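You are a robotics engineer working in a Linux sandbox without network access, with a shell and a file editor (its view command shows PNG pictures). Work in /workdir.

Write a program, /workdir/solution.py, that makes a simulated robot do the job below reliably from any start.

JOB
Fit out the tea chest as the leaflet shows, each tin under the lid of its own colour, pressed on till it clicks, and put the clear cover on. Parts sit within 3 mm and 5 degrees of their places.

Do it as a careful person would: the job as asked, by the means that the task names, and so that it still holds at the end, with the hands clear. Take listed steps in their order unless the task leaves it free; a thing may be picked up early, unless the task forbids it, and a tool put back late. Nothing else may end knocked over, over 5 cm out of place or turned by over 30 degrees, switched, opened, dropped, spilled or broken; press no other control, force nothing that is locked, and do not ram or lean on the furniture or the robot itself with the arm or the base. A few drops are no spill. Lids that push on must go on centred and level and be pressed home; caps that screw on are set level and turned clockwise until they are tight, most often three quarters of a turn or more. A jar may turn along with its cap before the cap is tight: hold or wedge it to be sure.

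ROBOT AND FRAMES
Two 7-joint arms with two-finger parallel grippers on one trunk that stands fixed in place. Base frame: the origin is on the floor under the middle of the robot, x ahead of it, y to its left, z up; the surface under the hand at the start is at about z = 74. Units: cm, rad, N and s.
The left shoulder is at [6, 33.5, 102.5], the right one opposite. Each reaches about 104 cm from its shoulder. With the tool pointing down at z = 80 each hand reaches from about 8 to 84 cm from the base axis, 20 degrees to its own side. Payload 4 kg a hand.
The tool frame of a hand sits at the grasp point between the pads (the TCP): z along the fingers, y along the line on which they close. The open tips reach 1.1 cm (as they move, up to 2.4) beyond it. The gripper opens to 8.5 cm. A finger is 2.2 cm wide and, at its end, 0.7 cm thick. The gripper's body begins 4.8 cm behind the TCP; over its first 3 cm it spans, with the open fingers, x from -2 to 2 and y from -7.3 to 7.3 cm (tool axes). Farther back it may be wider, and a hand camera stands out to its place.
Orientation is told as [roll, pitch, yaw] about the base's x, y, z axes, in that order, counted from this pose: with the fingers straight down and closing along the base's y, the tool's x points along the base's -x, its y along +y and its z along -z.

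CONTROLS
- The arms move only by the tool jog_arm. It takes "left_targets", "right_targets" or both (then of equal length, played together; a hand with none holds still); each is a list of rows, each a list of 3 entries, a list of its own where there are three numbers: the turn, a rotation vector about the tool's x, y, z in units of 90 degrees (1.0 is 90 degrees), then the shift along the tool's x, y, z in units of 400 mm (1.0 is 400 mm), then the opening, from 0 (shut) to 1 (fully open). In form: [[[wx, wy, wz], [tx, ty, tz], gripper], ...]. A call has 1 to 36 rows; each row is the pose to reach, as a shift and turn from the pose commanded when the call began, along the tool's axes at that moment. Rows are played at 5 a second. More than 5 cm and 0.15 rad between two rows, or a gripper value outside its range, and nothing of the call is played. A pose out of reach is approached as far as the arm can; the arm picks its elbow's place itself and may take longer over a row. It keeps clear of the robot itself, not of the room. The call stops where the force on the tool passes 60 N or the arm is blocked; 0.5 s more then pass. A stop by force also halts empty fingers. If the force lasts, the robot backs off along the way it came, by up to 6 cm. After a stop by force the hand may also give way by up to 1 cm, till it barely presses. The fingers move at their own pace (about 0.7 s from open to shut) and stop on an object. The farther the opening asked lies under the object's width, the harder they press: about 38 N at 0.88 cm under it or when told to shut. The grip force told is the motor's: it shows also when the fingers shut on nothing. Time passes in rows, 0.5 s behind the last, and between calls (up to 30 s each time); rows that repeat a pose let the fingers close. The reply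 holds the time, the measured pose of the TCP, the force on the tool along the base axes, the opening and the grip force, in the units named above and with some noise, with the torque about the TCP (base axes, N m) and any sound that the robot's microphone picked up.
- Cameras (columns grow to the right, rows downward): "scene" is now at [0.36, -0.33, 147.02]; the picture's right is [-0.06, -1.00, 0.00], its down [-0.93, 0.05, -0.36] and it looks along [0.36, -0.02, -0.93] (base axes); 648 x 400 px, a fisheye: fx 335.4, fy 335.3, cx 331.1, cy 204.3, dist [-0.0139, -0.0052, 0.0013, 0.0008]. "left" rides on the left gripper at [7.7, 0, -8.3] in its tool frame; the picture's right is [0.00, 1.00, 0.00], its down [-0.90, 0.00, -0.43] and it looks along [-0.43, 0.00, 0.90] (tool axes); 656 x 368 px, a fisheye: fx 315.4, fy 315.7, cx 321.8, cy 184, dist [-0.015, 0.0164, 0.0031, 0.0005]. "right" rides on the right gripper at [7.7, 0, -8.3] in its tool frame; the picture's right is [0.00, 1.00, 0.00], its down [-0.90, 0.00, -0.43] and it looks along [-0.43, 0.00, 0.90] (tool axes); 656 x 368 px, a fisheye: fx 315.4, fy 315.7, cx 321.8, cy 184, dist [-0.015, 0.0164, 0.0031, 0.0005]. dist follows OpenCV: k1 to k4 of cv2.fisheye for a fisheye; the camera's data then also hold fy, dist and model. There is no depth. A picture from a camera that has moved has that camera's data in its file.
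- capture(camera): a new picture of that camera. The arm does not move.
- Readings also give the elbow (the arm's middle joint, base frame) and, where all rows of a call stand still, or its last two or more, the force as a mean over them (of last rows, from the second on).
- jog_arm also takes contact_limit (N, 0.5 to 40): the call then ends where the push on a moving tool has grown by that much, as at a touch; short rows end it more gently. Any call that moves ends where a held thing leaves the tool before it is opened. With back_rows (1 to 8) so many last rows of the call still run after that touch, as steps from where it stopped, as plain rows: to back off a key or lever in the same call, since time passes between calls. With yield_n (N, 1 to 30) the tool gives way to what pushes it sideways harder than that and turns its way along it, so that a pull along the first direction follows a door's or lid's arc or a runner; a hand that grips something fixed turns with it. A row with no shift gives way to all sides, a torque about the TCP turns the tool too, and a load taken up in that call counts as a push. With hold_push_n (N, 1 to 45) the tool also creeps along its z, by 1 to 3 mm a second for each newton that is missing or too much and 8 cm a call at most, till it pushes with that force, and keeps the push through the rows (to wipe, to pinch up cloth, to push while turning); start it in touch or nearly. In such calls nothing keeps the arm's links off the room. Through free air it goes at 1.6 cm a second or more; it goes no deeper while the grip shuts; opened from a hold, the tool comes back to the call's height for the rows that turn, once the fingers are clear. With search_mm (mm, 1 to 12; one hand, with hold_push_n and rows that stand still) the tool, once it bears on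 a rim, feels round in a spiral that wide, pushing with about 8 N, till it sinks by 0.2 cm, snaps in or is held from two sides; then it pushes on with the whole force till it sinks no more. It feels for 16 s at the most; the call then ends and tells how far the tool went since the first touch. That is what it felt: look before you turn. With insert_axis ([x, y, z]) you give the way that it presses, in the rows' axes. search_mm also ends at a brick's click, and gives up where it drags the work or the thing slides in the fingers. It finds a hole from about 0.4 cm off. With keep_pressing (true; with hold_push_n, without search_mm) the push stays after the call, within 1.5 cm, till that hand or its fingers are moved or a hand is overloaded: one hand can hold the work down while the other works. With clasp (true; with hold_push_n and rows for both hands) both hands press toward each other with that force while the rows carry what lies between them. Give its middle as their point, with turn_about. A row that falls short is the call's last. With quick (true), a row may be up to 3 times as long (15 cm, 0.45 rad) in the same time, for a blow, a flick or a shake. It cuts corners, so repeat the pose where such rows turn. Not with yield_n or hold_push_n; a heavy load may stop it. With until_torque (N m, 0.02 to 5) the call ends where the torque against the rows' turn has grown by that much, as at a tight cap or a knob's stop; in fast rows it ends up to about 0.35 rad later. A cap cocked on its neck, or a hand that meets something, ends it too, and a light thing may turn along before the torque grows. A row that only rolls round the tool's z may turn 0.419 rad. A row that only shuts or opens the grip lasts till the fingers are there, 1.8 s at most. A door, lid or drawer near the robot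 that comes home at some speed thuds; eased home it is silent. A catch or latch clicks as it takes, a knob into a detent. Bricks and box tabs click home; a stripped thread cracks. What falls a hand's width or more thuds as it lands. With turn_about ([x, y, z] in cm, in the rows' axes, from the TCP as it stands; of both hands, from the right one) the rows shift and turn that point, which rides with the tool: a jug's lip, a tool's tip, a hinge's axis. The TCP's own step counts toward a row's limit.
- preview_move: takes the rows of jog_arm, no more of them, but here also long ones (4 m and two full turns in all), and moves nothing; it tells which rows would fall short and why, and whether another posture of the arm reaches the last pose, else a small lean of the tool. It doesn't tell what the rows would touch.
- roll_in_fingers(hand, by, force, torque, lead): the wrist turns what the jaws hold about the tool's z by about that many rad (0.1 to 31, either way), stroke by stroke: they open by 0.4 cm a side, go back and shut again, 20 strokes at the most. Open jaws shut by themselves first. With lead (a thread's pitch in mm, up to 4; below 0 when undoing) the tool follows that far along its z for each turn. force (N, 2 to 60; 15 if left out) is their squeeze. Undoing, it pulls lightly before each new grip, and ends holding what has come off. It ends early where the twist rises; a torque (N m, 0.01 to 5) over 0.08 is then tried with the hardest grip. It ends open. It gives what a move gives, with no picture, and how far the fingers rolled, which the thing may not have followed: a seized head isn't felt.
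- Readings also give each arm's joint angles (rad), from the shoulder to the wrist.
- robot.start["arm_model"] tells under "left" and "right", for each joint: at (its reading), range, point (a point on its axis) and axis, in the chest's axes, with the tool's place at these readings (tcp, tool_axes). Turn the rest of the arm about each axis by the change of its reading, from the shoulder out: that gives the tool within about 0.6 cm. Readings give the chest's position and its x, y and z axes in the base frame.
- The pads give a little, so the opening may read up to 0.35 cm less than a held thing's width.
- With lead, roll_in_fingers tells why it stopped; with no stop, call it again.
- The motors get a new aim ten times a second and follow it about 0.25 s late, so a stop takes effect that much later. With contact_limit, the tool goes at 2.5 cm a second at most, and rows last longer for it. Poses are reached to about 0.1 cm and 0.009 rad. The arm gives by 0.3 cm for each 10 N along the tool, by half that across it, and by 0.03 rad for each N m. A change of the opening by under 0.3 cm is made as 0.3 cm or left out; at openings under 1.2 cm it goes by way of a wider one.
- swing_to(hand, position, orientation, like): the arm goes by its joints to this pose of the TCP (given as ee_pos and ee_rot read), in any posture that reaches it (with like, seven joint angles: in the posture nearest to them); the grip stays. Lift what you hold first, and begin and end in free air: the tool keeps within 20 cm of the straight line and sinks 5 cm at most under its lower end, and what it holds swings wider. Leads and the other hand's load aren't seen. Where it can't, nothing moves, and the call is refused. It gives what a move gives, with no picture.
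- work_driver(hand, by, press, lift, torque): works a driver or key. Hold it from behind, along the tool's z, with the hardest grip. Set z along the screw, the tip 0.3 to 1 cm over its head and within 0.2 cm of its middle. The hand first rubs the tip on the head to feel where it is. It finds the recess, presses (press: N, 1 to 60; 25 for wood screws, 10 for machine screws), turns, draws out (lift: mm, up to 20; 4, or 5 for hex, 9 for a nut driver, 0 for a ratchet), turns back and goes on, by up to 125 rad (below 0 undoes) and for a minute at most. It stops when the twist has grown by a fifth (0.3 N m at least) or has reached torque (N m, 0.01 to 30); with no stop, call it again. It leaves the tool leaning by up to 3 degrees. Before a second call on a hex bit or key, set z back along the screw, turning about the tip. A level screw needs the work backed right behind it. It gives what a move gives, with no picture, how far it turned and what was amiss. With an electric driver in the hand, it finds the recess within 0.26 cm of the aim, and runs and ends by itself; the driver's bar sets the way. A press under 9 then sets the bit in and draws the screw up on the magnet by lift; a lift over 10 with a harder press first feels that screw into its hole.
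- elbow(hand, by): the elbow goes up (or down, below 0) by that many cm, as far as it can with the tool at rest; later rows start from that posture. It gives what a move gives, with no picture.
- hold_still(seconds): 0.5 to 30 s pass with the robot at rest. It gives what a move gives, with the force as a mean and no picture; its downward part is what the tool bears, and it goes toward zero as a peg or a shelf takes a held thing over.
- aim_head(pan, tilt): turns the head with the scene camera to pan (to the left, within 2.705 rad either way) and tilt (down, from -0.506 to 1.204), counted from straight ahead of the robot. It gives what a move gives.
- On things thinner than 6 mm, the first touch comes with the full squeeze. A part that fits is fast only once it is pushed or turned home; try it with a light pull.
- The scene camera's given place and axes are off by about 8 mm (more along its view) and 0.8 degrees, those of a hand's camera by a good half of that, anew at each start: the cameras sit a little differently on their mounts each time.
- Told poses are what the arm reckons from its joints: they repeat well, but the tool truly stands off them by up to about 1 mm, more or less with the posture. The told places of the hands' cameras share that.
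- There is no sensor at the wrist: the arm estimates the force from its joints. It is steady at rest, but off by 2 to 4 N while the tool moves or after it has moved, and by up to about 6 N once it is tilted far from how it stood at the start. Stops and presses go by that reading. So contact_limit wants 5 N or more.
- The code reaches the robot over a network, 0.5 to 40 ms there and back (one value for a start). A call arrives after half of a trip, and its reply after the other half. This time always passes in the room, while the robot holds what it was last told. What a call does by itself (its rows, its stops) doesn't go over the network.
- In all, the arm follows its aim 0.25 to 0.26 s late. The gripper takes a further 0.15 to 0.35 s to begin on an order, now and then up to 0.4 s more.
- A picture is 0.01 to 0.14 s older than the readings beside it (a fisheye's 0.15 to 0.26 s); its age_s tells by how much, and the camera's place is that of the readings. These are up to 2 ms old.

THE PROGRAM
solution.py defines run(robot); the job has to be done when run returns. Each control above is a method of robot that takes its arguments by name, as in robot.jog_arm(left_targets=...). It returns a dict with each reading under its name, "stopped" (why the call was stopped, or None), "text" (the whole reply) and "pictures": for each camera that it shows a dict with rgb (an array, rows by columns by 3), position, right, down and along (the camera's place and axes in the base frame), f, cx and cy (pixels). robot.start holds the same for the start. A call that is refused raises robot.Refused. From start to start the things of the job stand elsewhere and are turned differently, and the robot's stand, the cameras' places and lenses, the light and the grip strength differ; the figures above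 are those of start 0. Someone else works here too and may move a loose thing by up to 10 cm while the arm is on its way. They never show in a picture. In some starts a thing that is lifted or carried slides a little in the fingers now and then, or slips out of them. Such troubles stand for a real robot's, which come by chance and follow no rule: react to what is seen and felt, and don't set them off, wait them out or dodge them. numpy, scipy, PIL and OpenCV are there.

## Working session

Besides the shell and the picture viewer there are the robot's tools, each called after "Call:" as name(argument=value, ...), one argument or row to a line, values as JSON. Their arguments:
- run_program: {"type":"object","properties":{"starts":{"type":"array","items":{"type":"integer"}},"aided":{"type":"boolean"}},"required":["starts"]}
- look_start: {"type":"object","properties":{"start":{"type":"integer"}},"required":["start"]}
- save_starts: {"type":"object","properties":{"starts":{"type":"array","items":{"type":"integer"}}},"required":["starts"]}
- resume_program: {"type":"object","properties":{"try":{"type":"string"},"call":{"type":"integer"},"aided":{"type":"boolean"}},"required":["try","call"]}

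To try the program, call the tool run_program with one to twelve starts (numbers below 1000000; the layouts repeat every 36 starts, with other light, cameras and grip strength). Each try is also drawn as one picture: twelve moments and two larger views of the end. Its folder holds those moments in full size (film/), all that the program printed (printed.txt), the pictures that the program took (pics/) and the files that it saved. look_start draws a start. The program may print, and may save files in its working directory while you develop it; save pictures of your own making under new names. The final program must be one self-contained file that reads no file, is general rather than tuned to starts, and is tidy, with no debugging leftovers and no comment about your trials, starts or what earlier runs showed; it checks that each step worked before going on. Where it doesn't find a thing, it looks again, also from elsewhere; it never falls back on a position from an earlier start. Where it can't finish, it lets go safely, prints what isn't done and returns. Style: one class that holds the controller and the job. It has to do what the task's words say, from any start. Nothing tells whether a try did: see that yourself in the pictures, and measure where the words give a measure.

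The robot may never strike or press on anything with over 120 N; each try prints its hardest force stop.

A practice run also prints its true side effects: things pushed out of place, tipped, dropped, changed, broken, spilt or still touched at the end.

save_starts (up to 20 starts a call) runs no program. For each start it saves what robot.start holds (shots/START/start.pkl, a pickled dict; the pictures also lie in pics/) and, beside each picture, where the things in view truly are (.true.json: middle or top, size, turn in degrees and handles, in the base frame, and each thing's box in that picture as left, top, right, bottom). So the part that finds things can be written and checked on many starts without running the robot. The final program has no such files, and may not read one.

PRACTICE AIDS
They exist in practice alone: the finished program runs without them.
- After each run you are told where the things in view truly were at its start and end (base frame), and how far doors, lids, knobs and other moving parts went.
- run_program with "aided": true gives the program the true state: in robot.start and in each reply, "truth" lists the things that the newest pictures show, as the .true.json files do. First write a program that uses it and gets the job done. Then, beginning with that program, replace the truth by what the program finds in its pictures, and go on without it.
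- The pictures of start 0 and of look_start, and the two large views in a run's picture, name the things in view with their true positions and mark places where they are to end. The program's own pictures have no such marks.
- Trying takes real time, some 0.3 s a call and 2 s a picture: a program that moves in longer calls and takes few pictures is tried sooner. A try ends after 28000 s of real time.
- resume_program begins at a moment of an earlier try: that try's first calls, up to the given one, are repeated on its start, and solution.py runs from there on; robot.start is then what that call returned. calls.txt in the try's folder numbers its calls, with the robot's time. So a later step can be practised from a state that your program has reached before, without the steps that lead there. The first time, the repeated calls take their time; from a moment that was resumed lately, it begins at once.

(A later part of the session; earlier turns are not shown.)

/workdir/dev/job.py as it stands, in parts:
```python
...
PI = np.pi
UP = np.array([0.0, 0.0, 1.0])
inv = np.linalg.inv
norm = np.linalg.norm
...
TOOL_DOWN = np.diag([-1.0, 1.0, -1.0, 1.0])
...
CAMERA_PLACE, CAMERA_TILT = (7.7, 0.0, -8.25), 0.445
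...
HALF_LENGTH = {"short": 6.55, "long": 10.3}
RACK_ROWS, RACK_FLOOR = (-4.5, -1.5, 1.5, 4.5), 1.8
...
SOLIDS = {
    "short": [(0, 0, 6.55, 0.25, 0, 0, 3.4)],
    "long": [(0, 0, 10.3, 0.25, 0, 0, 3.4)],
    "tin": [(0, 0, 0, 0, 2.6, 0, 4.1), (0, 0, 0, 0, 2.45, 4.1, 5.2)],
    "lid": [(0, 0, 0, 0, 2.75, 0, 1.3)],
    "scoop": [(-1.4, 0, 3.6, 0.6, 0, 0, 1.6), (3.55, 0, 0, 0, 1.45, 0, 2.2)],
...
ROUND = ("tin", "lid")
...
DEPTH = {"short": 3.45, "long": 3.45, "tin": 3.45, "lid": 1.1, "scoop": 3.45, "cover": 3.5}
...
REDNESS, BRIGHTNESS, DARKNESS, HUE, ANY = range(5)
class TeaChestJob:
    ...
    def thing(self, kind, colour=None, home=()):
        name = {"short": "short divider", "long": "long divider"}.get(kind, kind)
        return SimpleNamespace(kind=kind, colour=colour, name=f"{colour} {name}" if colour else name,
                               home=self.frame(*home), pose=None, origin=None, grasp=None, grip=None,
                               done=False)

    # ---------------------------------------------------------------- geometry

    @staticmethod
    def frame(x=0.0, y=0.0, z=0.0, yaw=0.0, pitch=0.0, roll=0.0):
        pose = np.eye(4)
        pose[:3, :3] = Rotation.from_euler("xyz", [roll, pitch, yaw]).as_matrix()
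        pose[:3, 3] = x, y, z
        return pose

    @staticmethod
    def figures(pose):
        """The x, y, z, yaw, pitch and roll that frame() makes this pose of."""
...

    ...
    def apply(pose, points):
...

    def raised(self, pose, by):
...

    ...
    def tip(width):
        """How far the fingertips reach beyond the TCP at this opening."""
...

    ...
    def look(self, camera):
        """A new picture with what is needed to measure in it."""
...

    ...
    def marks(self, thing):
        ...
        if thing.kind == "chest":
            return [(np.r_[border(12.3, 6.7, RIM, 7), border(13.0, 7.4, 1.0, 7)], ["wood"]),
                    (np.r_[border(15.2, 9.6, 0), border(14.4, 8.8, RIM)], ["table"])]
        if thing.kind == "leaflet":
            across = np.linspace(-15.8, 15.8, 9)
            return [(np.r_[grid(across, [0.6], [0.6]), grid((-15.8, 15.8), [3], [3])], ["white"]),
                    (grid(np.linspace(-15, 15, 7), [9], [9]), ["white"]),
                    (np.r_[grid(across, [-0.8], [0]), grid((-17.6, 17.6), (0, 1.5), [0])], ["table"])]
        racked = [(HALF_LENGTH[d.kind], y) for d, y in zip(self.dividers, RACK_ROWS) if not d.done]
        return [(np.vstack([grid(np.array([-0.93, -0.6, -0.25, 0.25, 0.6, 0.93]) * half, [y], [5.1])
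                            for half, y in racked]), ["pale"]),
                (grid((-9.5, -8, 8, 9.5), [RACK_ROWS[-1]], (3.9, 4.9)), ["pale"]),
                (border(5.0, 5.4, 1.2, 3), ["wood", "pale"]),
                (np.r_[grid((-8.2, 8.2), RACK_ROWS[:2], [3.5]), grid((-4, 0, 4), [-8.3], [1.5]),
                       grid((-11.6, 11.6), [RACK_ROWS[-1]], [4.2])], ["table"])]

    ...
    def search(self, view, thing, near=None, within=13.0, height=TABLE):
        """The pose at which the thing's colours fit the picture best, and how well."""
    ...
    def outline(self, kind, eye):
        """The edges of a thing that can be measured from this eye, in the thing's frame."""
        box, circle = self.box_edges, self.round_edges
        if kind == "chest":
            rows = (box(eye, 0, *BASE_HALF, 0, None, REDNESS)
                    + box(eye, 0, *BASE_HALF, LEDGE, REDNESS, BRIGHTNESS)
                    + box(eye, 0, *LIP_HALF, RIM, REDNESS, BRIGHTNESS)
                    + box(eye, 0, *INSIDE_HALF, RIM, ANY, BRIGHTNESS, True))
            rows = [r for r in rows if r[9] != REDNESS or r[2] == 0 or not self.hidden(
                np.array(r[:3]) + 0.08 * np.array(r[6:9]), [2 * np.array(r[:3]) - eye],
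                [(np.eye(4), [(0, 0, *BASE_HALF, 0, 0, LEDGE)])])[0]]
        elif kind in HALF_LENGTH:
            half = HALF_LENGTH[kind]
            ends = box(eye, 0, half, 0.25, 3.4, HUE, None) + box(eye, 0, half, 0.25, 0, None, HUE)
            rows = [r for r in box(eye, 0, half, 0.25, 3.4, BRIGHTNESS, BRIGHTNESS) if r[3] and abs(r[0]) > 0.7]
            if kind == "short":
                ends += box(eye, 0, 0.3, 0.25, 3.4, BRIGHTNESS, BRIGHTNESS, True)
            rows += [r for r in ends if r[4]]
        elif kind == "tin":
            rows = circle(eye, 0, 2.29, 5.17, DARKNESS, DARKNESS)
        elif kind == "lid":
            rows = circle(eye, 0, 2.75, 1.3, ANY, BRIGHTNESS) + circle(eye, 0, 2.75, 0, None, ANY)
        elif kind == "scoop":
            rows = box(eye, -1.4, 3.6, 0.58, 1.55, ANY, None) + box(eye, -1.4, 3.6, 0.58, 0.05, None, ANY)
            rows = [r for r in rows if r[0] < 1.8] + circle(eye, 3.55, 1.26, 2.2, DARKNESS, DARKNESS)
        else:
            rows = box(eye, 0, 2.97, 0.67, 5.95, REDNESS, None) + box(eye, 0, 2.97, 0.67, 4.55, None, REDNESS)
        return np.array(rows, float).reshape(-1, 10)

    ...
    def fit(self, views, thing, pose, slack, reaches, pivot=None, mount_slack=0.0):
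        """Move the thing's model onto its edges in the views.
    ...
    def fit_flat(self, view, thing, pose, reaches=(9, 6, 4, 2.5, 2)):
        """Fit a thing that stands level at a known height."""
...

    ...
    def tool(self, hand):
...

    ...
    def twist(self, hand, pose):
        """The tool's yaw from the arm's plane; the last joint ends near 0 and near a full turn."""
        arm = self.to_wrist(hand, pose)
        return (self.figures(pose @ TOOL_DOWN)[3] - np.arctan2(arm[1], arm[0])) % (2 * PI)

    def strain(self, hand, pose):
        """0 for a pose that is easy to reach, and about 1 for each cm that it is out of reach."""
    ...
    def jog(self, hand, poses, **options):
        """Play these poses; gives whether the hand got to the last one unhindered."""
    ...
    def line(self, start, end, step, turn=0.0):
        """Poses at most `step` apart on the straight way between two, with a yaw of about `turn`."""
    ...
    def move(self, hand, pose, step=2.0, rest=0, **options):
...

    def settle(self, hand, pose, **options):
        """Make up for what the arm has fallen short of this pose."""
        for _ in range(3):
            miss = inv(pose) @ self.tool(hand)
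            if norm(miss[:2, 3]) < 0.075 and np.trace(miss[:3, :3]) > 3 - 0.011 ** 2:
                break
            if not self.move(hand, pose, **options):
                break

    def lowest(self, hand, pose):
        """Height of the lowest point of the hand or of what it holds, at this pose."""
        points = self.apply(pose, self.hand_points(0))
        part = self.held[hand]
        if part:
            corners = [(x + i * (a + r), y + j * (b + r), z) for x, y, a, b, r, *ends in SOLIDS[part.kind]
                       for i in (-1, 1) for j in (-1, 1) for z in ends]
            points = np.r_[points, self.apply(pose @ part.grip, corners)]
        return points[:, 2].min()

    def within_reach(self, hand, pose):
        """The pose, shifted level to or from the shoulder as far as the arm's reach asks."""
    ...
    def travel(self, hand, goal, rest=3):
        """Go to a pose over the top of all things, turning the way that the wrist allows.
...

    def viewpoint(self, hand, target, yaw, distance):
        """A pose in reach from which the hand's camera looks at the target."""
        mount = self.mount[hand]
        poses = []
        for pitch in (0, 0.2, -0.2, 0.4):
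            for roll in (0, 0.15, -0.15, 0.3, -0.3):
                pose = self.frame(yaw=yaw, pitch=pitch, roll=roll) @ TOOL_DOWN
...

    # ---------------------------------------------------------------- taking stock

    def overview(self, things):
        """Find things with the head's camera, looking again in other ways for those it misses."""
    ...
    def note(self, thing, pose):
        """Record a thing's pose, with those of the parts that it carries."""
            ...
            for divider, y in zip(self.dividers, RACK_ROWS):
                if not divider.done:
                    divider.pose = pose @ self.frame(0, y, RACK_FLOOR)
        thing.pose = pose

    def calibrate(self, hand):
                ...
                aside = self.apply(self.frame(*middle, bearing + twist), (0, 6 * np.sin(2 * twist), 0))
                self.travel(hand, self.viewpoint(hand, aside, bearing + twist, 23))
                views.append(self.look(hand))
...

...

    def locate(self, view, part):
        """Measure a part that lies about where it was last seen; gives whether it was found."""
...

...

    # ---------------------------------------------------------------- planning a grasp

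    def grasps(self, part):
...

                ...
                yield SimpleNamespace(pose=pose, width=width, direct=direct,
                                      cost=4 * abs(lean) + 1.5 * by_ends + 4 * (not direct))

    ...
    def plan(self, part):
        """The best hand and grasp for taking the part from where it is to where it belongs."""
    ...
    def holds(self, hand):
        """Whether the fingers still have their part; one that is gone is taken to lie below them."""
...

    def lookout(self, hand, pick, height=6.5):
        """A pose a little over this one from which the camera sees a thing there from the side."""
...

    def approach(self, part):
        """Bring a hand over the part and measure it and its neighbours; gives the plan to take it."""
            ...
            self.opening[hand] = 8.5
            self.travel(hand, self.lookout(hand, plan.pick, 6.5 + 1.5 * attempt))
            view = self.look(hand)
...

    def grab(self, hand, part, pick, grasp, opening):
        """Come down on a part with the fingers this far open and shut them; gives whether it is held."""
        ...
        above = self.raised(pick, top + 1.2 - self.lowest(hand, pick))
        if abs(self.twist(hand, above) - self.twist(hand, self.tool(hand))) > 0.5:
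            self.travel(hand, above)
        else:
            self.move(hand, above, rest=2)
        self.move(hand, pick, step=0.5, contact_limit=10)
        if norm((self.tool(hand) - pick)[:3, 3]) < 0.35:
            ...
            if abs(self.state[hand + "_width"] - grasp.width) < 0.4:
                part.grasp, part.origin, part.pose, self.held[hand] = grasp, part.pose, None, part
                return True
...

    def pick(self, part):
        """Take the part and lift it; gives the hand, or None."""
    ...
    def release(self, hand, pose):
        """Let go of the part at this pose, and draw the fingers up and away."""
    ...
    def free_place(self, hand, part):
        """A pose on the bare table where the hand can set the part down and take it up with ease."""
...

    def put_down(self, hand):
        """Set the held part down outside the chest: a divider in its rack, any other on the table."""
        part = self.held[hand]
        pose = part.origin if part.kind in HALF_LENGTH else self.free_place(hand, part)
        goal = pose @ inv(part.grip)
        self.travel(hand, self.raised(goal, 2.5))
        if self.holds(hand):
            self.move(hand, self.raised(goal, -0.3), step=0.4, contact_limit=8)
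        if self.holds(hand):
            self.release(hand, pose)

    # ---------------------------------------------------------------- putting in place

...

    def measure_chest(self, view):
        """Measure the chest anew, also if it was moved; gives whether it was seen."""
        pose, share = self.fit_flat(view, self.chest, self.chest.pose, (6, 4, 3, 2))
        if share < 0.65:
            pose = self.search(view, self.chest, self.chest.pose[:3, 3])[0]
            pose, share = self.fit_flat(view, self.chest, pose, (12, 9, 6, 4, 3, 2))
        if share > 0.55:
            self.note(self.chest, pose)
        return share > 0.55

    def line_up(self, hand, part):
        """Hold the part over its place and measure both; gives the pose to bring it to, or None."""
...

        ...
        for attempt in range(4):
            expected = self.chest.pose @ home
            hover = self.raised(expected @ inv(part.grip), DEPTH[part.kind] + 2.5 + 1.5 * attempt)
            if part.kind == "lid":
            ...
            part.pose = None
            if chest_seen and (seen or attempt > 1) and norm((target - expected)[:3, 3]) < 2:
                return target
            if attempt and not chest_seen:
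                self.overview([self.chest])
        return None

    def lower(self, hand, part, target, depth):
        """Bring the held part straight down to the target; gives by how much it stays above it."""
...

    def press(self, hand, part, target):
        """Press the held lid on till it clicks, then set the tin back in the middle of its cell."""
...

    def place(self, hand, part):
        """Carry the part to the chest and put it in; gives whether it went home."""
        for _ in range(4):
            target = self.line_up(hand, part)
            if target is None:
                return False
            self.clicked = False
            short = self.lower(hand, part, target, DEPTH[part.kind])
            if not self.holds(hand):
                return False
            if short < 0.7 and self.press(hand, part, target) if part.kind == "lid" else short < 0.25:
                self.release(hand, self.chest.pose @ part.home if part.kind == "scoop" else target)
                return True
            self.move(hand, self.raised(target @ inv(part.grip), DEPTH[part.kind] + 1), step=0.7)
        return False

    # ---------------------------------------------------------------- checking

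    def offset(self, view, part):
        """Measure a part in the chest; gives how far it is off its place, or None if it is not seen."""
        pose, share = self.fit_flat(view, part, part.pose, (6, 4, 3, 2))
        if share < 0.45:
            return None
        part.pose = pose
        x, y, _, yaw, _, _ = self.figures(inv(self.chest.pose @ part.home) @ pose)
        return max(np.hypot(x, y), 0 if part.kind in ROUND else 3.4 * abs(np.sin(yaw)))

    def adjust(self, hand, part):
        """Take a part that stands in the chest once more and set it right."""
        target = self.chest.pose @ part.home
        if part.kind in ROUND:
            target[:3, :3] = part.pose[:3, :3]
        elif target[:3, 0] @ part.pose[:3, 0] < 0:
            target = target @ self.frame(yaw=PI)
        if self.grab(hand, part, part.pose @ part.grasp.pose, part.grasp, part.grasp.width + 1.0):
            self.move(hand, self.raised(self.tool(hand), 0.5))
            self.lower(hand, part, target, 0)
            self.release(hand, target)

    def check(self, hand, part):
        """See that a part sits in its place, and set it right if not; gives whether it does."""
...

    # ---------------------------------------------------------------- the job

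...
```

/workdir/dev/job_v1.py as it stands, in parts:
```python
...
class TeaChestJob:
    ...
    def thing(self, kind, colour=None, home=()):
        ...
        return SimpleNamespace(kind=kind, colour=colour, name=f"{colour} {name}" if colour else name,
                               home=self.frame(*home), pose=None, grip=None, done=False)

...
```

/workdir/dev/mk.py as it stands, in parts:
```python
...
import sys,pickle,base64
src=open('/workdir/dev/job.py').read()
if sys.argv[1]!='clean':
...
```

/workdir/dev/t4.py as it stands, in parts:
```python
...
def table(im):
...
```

```bash
cd /workdir
python3 - <<'E'
s=open('dev/job.py').read()
def sub(a,b,new):
    global s
    i=s.index(a); j=s.index(b,i); s=s[:i]+new+s[j:]
def rep(a,b):
    global s
    assert s.count(a)==1,(s.count(a),a); s=s.replace(a,b)
sub('''            half = HALF_LENGTH[kind]
            ends''','''        elif kind == "tin":''','''            half = HALF_LENGTH[kind]
            sides = box(eye, 0, half, 0.25, 3.4, BRIGHTNESS, BRIGHTNESS)
            ends = box(eye, 0, half, 0.25, 3.4, ANY, None) + box(eye, 0, half, 0.25, 0, None, HUE)
            rows = [r for r in sides if r[3] and abs(r[0]) > 0.7] + [r for r in ends if r[4]]
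''')
sub("    def settle(self","    def lowest(","")
sub("    def viewpoint(self","    # ---------------------------------------------------------------- taking stock",'''    def viewpoint(self, hand, target, yaw, distance, pitch=0.3):
        """A pose in reach from which the hand's camera looks at the target."""
        mount = self.mount[hand]
        poses = []
        for more in (0, 0.15, -0.15, -0.3, 0.3, -0.45):
            for roll in (0, 0.15, -0.15, 0.3, -0.3):
                pose = self.frame(yaw=yaw, pitch=pitch + more, roll=roll) @ TOOL_DOWN
                pose[:3, 3] = target - pose[:3, :3] @ (mount[:3, 3] + distance * mount[:3, 2])
                poses.append((0.3 * self.strain(hand, pose) + abs(more) + 1.5 * abs(roll), pose))
        return self.within_reach(hand, min(poses, key=lambda p: p[0])[1])

    def look_at(self, hand, thing, distance):
        """A picture of a thing from above, taken with the wrist turned about as it is."""
        self.opening[hand] = self.opening[hand] if self.held[hand] else 8.5
        top = self.apply(thing.pose, max(solid[6] for solid in SOLIDS[thing.kind]) * UP)
        self.travel(hand, self.viewpoint(hand, top, self.yaw(self.tool(hand)), distance))
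        return self.look(hand)

''')
rep("self.viewpoint(hand, aside, bearing + twist, 23))","self.viewpoint(hand, aside, bearing + twist, 23, 0))")
rep('''    @staticmethod
    def to_wrist(''','''    def yaw(self, pose):
        """The yaw of the tool at this pose."""
        return self.figures(pose @ TOOL_DOWN)[3]

    @staticmethod
    def to_wrist(''')
rep("return (self.figures(pose @ TOOL_DOWN)[3] - np.arctan2","return (self.yaw(pose) - np.arctan2")
sub("    def locate(self","    # ---------------------------------------------------------------- planning a grasp",'''    def racked(self, part):
        return part.kind in HALF_LENGTH and norm((part.pose - self.rack.pose)[:2, 3]) < 9

    def locate(self, view, part):
        """Measure a part that lies about where it was last seen; gives whether it was found."""
        pose, score = part.pose, 1.0
        if self.racked(part):
            pose, score = self.search(view, self.rack, self.rack.pose[:3, 3])
            if score > 0.5:
                self.note(self.rack, pose)
            pose = part.pose
        elif part.kind not in HALF_LENGTH:
            pose, score = self.search(view, part, part.pose[:3, 3])
        if score < 0.5:
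            return False
        pose, share = self.fit_flat(view, part, pose, (14, 9, 6, 4, 2.5, 2))
        if share > 0.5:
            part.pose = pose
        return share > 0.5

    def find(self, hand, thing):
        """Look for a thing from higher up, and then on the whole table."""
        thing = self.rack if thing.kind in HALF_LENGTH else thing
        view = self.look_at(hand, thing, 28)
        pose, score = self.search(view, thing, thing.pose[:3, 3], 16)
        if thing is self.chest:
            pose, score = max((self.fit_flat(view, thing, guess, (12, 9, 6, 4, 3, 2))
                               for guess in (thing.pose, pose)), key=lambda fit: fit[1])
        if score > 0.6:
            self.note(thing, pose)
        elif self.overview([thing]):
            raise RuntimeError(f"the {thing.name} is not to be found")

''')
rep('''                if not divider.done:
                    divider.pose = pose @ self.frame(0, y, RACK_FLOOR)''','''                if divider.grasp is None:
                    divider.pose = pose @ self.frame(0, y, RACK_FLOOR)''')
rep("for d, y in zip(self.dividers, RACK_ROWS) if not d.done]","for d, y in zip(self.dividers, RACK_ROWS) if d.grasp is None]")
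sub("    def racked(self","    def locate(","")
rep("        if self.racked(part):\n","        if part.kind in HALF_LENGTH and part.grasp is None:\n")
rep('''cost=4 * abs(lean) + 1.5 * by_ends + 4 * (not direct))''','''cost=(25 if kind in HALF_LENGTH else 4) * abs(lean) + 1.5 * by_ends
                                      + 4 * (not direct))''')
sub("    def lookout(self","    def approach(",'''    def lookout(self, hand, part, pick, higher):
        """A pose over this one from which the camera sees a divider from above, other parts from the side."""
        if part.kind in HALF_LENGTH:
            return self.viewpoint(hand, self.apply(part.pose, 3.4 * UP), self.yaw(pick), 21 + higher)
        away = self.frame(yaw=self.yaw(pick))[:3, 0]
        offset = (pick[:3, :3] @ CAMERA_PLACE) @ away
        return self.within_reach(hand, self.frame(*away * min(0, -7 - offset)) @ self.raised(pick, 6.5 + higher))

''')
rep("self.lookout(hand, plan.pick, 6.5 + 1.5 * attempt))","self.lookout(hand, part, plan.pick, 1.5 * attempt))")
rep('''        if abs(self.twist(hand, above) - self.twist(hand, self.tool(hand))) > 0.5:
            self.travel(hand, above)
        else:
            self.move(hand, above, rest=2)
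''','''        self.travel(hand, above, rest=2)
''')
rep("part.grasp, part.origin, part.pose, self.held[hand] = grasp, part.pose, None, part","part.grasp, part.pose, self.held[hand] = grasp, None, part")
rep("pose=None, origin=None, grasp=None, grip=None,\n                               done=False)","pose=None, grasp=None, grip=None, done=False)")
sub("    def put_down(self","    # ---------------------------------------------------------------- putting in place",'''    def put_down(self, hand):
        """Set the held part down on the table, firmly enough to bring it level if it has tilted."""
        part = self.held[hand]
        pose = self.free_place(hand, part)
        goal = pose @ inv(part.grip)
        self.travel(hand, self.raised(goal, 4.5))
        if self.holds(hand):
            self.move(hand, self.raised(goal, -1.0), step=0.4, contact_limit=12)
        if self.holds(hand):
            self.release(hand, pose)

''')
sub("    def measure_chest(self","    def line_up(",'''    def measure_chest(self, view):
        """Refine the chest's pose; gives whether the picture shows it where it was."""
        pose, share = self.fit_flat(view, self.chest, self.chest.pose, (4, 3, 2.5, 2))
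        if share > 0.5:
            self.note(self.chest, pose)
        return share > 0.5

''')
rep('''            if chest_seen and (seen or attempt > 1) and norm((target - expected)[:3, 3]) < 2:
                return target
            if attempt and not chest_seen:
                self.overview([self.chest])
        return None
''','''            if not chest_seen:
                self.find(hand, self.chest)
            elif seen or attempt > 1:
                return target
        return None
''')
rep('''            expected = self.chest.pose @ home
            hover = self.raised(expected @ inv(part.grip), DEPTH''','''            hover = self.raised(self.chest.pose @ home @ inv(part.grip), DEPTH''')
sub("    def lower(self","    def press(",'''    def lower(self, hand, part, target, depth, sway=0.0):
        """Bring the held part straight down to the target; gives by how much it stays above it.

        With `sway` it goes to and fro along its length as it enters, to feel for its slots.
        """
        goal = target @ inv(part.grip)
        self.move(hand, self.raised(goal, depth + 0.6), step=1.2, rest=1)
        poses = [self.raised(target @ self.frame(sway * np.sin(k * PI / 4)), depth + 0.1 - 0.06 * k) @ inv(part.grip)
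                 for k in range(13 if sway else 1)]
        poses += self.line(poses[-1], self.raised(goal, -0.03 if part.kind == "scoop" else -0.3), 0.4)
        self.jog(hand, poses, contact_limit=8)
        return self.tool(hand)[2, 3] - goal[2, 3]

''')
sub("    def place(self","    # ---------------------------------------------------------------- the job",'''    def place(self, hand, part):
        """Carry the part to the chest and put it in; gives whether it went home."""
        target = self.line_up(hand, part)
        if target is None:
            return False
        self.clicked = False
        sway = min(0.1 + 0.05 * part.tries, 0.2) if part.kind in HALF_LENGTH else 0
        short = self.lower(hand, part, target, DEPTH[part.kind], sway)
        if not self.holds(hand):
            return False
        home = short < 0.7 and self.press(hand, part, target) if part.kind == "lid" else short < 0.3
        if home:
            self.release(hand, self.chest.pose @ part.home if part.kind == "scoop" else target)
        else:
            part.tries += 1
            self.move(hand, self.raised(target @ inv(part.grip), DEPTH[part.kind] + 6), step=1.0)
        return home

    # ---------------------------------------------------------------- checking

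    def offset(self, view, part):
        """Measure a part in the chest; gives how far it is off its place, or None if it is not seen."""
        pose, share = self.fit_flat(view, part, part.pose, (6, 4, 3, 2))
        if share < 0.45:
            return None
        part.pose = pose
        x, y, _, yaw, _, _ = self.figures(inv(self.chest.pose @ part.home) @ pose)
        return max(np.hypot(x, y), 0 if part.kind in ROUND else 3.4 * abs(np.sin(yaw)))

    def adjust(self, hand, part):
        """Take a part that stands in the chest once more and set it right."""
        target = self.chest.pose @ part.home
        if part.kind in ROUND:
            target[:3, :3] = part.pose[:3, :3]
        elif target[:3, 0] @ part.pose[:3, 0] < 0:
            target = target @ self.frame(yaw=PI)
        if part.kind == "scoop":
            self.slide(hand, part, target)
        elif self.grab(hand, part, part.pose @ part.grasp.pose, part.grasp, part.grasp.width + 1.0):
            self.move(hand, self.raised(self.tool(hand), 0.5))
            self.lower(hand, part, target, 0)
            self.release(hand, target)

    def slide(self, hand, scoop, target):
        """Draw the scoop along its narrow bay with the shut fingertips pressed on its handle."""
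        touch = min((self.frame(-0.3, 0, 1.6 + self.tip(0), s * PI / 2) @ TOOL_DOWN for s in (-1, 1)),
                    key=lambda t: abs(self.twist(hand, scoop.pose @ t) - PI))
        self.opening[hand] = 0
        self.travel(hand, self.raised(scoop.pose @ touch, 3))
        self.move(hand, self.raised(scoop.pose @ touch, -0.4), step=0.4, contact_limit=5)
        start = self.tool(hand)
        end = target @ inv(scoop.pose) @ start
        self.jog(hand, [start] * 3 + self.line(start, end, 0.1) + [end] * 2, hold_push_n=6)
        self.move(hand, self.raised(self.tool(hand), 4), step=1.0)
        scoop.pose = target

    def check(self, hand, part):
        """See that a part sits in its place, and set it right if not; gives whether it does."""
        for attempt in range(5):
            view = self.look_at(hand, part, 19 + attempt)
            if not self.measure_chest(view):
                self.find(hand, self.chest)
                continue
            off = self.offset(view, part)
            if off is None:
                continue
            if off < (0.3 if part.kind in HALF_LENGTH or attempt > 2 else 0.17):
                return True
            if part.kind not in HALF_LENGTH:
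                self.adjust(hand, part)
        return False

''')
rep("grip=None, done=False)","grip=None, tries=0,\n                               done=False)")
open('dev/job.py','w').write(s)
E
cat > dev/x3.py <<'E'

class Debug(Debug):
    """dividers only, with a deliberate error along their length"""
    ERR = [0.16, -0.16, 0.22, -0.2]
    def line_up(self, hand, part):
        t = super().line_up(hand, part)
        if t is not None and part.kind in HALF_LENGTH and part.tries == 0:
            e = self.ERR[[d is part for d in self.dividers].index(True)]; print("    inject", e); t = t @ self.frame(e)
        return t
E
python3 dev/mk.py dbg only=divider extra=dev/x3.py
```

```text
ok 1240
```

Call:
run_program(
  starts=[1,2,4],
  aided=true,
)

```text
start 1: the program ran to its end; ended at 228 s after 124 calls; force stops 0; side effects: none; picture: runs/013_start1/film.png
truly, at the start (base frame, cm): tea chest middle [45.4, -6.9, 76.1], turned 16.0 degrees; short divider middle [71.4, 27.2, 77.5], turned -91.0 degrees; short divider middle [74.4, 27.1, 77.5], turned -91.0 degrees; short divider middle [77.4, 27.1, 77.5], turned -91.0 degrees; long divider middle [80.4, 27.1, 77.5], turned -91.0 degrees; red tea tin middle [62.9, 19.9, 76.6], turned 146.0 degrees; green tea tin middle [36.4, 13.2, 76.6], turned -74.0 degrees; yellow tea tin middle [47.6, 21.4, 76.6], turned 11.0 degrees; blue tea tin middle [46.3, 37.4, 76.6], turned -65.0 degrees; white tea tin middle [60.8, 37.8, 76.6], turned 45.0 degrees; purple tea tin middle [77.3, 5.8, 76.6], turned -143.0 degrees; tea scoop middle [71.7, -5.6, 75.1], turned 114.0 degrees; clear chest cover middle [83.3, -39.6, 77.0], turned -110.0 degrees; red tin lid middle [60.7, -46.4, 74.6], turned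 47.0 degrees; green tin lid middle [62.5, -35.9, 74.6], turned -64.0 degrees; yellow tin lid middle [54.8, -26.4, 74.6], turned -87.0 degrees
truly, at the end (base frame, cm): tea chest middle [45.4, -6.9, 76.1], turned 16.0 degrees; short divider middle [40.1, -8.4, 76.4], turned 106.0 degrees; short divider middle [46.3, -6.6, 76.4], turned -74.0 degrees; short divider middle [52.6, -4.9, 76.4], turned -74.0 degrees; long divider middle [80.5, 27.0, 77.5], turned -92.0 degrees; red tea tin middle [62.9, 19.9, 76.6], turned 146.0 degrees; green tea tin middle [36.4, 13.2, 76.6], turned -74.0 degrees; yellow tea tin middle [47.6, 21.4, 76.6], turned 11.0 degrees; blue tea tin middle [46.3, 37.4, 76.6], turned -65.0 degrees; white tea tin middle [60.8, 37.8, 76.6], turned 45.0 degrees; purple tea tin middle [77.3, 5.8, 76.6], turned -143.0 degrees; tea scoop middle [71.7, -5.6, 75.1], turned 114.0 degrees; clear chest cover middle [83.3, -39.6, 77.0], turned -110.0 degrees; red tin lid middle [60.7, -46.4, 74.6], turned 47.0 degrees; green tin lid middle [62.5, -35.9, 74.6], turned -64.0 degrees; yellow tin lid middle [54.8, -26.4, 74.6], turned -87.0 degrees
Stopped: the long divider could not be measured
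Not done: long divider, red tin, green tin, yellow tin, blue tin, white tin, purple tin, red lid, green lid, yellow lid, blue lid, white lid, purple lid, scoop, cover
calls 124 cpu 25 robot time 228.3

start 2: the program ran to its end; ended at 176 s after 100 calls; force stops 0; side effects: none; picture: runs/013_start2/film.png
truly, at the start (base frame, cm): tea chest middle [56.7, 1.7, 76.1], turned -91.0 degrees; short divider middle [59.9, 35.3, 77.5], turned -90.0 degrees; short divider middle [62.9, 35.3, 77.5], turned -90.0 degrees; short divider middle [65.9, 35.3, 77.5], turned -90.0 degrees; long divider middle [68.9, 35.3, 77.5], turned -90.0 degrees; red tea tin middle [47.1, 23.7, 76.6], turned 65.0 degrees; green tea tin middle [71.2, 11.4, 76.6], turned 95.0 degrees; yellow tea tin middle [32.3, 32.0, 76.6], turned 28.0 degrees; blue tea tin middle [35.5, 12.5, 76.6], turned -63.0 degrees; white tea tin middle [74.0, 2.0, 76.6], turned 16.0 degrees; purple tea tin middle [41.9, 39.3, 76.6], turned 105.0 degrees; tea scoop middle [61.4, -18.1, 75.1], turned 47.0 degrees; clear chest cover middle [79.6, -40.1, 77.0], turned 153.0 degrees; red tin lid middle [39.7, -33.2, 74.6], turned 17.0 degrees; green tin lid middle [48.5, -41.4, 74.6], turned 162.0 degrees; yellow tin lid middle [49.5, -18.5, 74.6], turned -90.0 degrees
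truly, at the end (base frame, cm): tea chest middle [56.7, 1.7, 76.1], turned -91.0 degrees; short divider middle [56.7, 7.4, 76.4], turned 179.0 degrees; short divider middle [56.7, 0.9, 76.4], turned 179.0 degrees; short divider middle [56.4, -5.7, 76.4], turned 179.0 degrees; long divider middle [68.8, 35.2, 77.5], turned -90.0 degrees; red tea tin middle [47.1, 23.7, 76.6], turned 65.0 degrees; green tea tin middle [71.2, 11.4, 76.6], turned 95.0 degrees; yellow tea tin middle [32.3, 32.0, 76.6], turned 28.0 degrees; blue tea tin middle [35.5, 12.5, 76.6], turned -63.0 degrees; white tea tin middle [74.0, 2.0, 76.6], turned 16.0 degrees; purple tea tin middle [41.9, 39.3, 76.6], turned 105.0 degrees; tea scoop middle [61.4, -18.1, 75.1], turned 47.0 degrees; clear chest cover middle [79.6, -40.1, 77.0], turned 153.0 degrees; red tin lid middle [39.7, -33.2, 74.6], turned 17.0 degrees; green tin lid middle [48.5, -41.4, 74.6], turned 162.0 degrees; yellow tin lid middle [49.5, -18.5, 74.6], turned -90.0 degrees
Stopped: the long divider could not be measured
Not done: long divider, red tin, green tin, yellow tin, blue tin, white tin, purple tin, red lid, green lid, yellow lid, blue lid, white lid, purple lid, scoop, cover
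calls 100 cpu 20 robot time 175.8

start 4: the program ran to its end; ended at 180 s after 104 calls; force stops 0; side effects: none; picture: runs/013_start4/film.png
truly, at the start (base frame, cm): tea chest middle [62.5, -3.0, 76.1], turned -90.0 degrees; short divider middle [71.1, 22.8, 77.5], turned -90.0 degrees; short divider middle [74.1, 22.8, 77.5], turned -90.0 degrees; short divider middle [77.1, 22.7, 77.5], turned -90.0 degrees; long divider middle [80.1, 22.7, 77.5], turned -90.0 degrees; red tea tin middle [63.9, 36.8, 76.6], turned 146.0 degrees; green tea tin middle [61.0, 26.0, 76.6], turned 156.0 degrees; yellow tea tin middle [44.8, 47.5, 76.6], turned -56.0 degrees; blue tea tin middle [53.6, 38.2, 76.6], turned -126.0 degrees; white tea tin middle [40.3, 23.1, 76.6], turned -76.0 degrees; purple tea tin middle [42.1, 5.1, 76.6], turned -145.0 degrees; tea scoop middle [53.4, -26.6, 75.1], turned -10.0 degrees; clear chest cover middle [84.4, -40.9, 77.0], turned -18.0 degrees; red tin lid middle [47.9, -45.5, 74.6], turned -4.0 degrees; green tin lid middle [59.6, -48.5, 74.6], turned -84.0 degrees; yellow tin lid middle [42.6, -3.8, 74.6], turned -107.0 degrees
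truly, at the end (base frame, cm): tea chest middle [62.4, -3.0, 76.1], turned -90.0 degrees; short divider middle [62.3, 2.6, 76.4], turned 180.0 degrees; short divider middle [62.5, -3.9, 76.4], turned 180.0 degrees; short divider middle [62.3, -10.4, 76.4], turned 180.0 degrees; long divider middle [80.2, 22.7, 77.5], turned -91.0 degrees; red tea tin middle [63.9, 36.8, 76.6], turned 146.0 degrees; green tea tin middle [61.0, 26.0, 76.6], turned 156.0 degrees; yellow tea tin middle [44.8, 47.5, 76.6], turned -56.0 degrees; blue tea tin middle [53.6, 38.2, 76.6], turned -126.0 degrees; white tea tin middle [40.3, 23.1, 76.6], turned -76.0 degrees; purple tea tin middle [42.1, 5.1, 76.6], turned -145.0 degrees; tea scoop middle [53.4, -26.6, 75.1], turned -10.0 degrees; clear chest cover middle [84.4, -40.9, 77.0], turned -18.0 degrees; red tin lid middle [47.9, -45.5, 74.6], turned -4.0 degrees; green tin lid middle [59.6, -48.5, 74.6], turned -84.0 degrees; yellow tin lid middle [42.6, -3.8, 74.6], turned -107.0 degrees
Stopped: the long divider could not be measured
Not done: long divider, red tin, green tin, yellow tin, blue tin, white tin, purple tin, red lid, green lid, yellow lid, blue lid, white lid, purple lid, scoop, cover
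calls 104 cpu 22 robot time 180.2
```

```bash
cd /workdir && ls runs dev
```

```text
dev:
a.png
b.png
ba.py
ba_x.pkl
base.py
grid.py
hook.py
job.py
job_v1.py
mk.py
off.py
s.png
sheet.py
t1.py
t10.py
t11.py
t12.py
t13.py
t14.py
t2.py
t3.py
t4.py
t5.py
t6.py
t7.py
t8.py
t9.py
vis.py
x1.py
x2.py
x3.py

runs:
002_start1
003_start0
004_start0
005_start0
005_start1
006_start0
007_start0
008_start1
008_start10
008_start11
008_start2
008_start3
008_start4
008_start5
008_start6
008_start7
008_start8
008_start9
009_start0
010_start0
011_start1
011_start2
011_start3
011_start4
011_start6
011_start9
012_start1
013_start1
013_start2
013_start4
```

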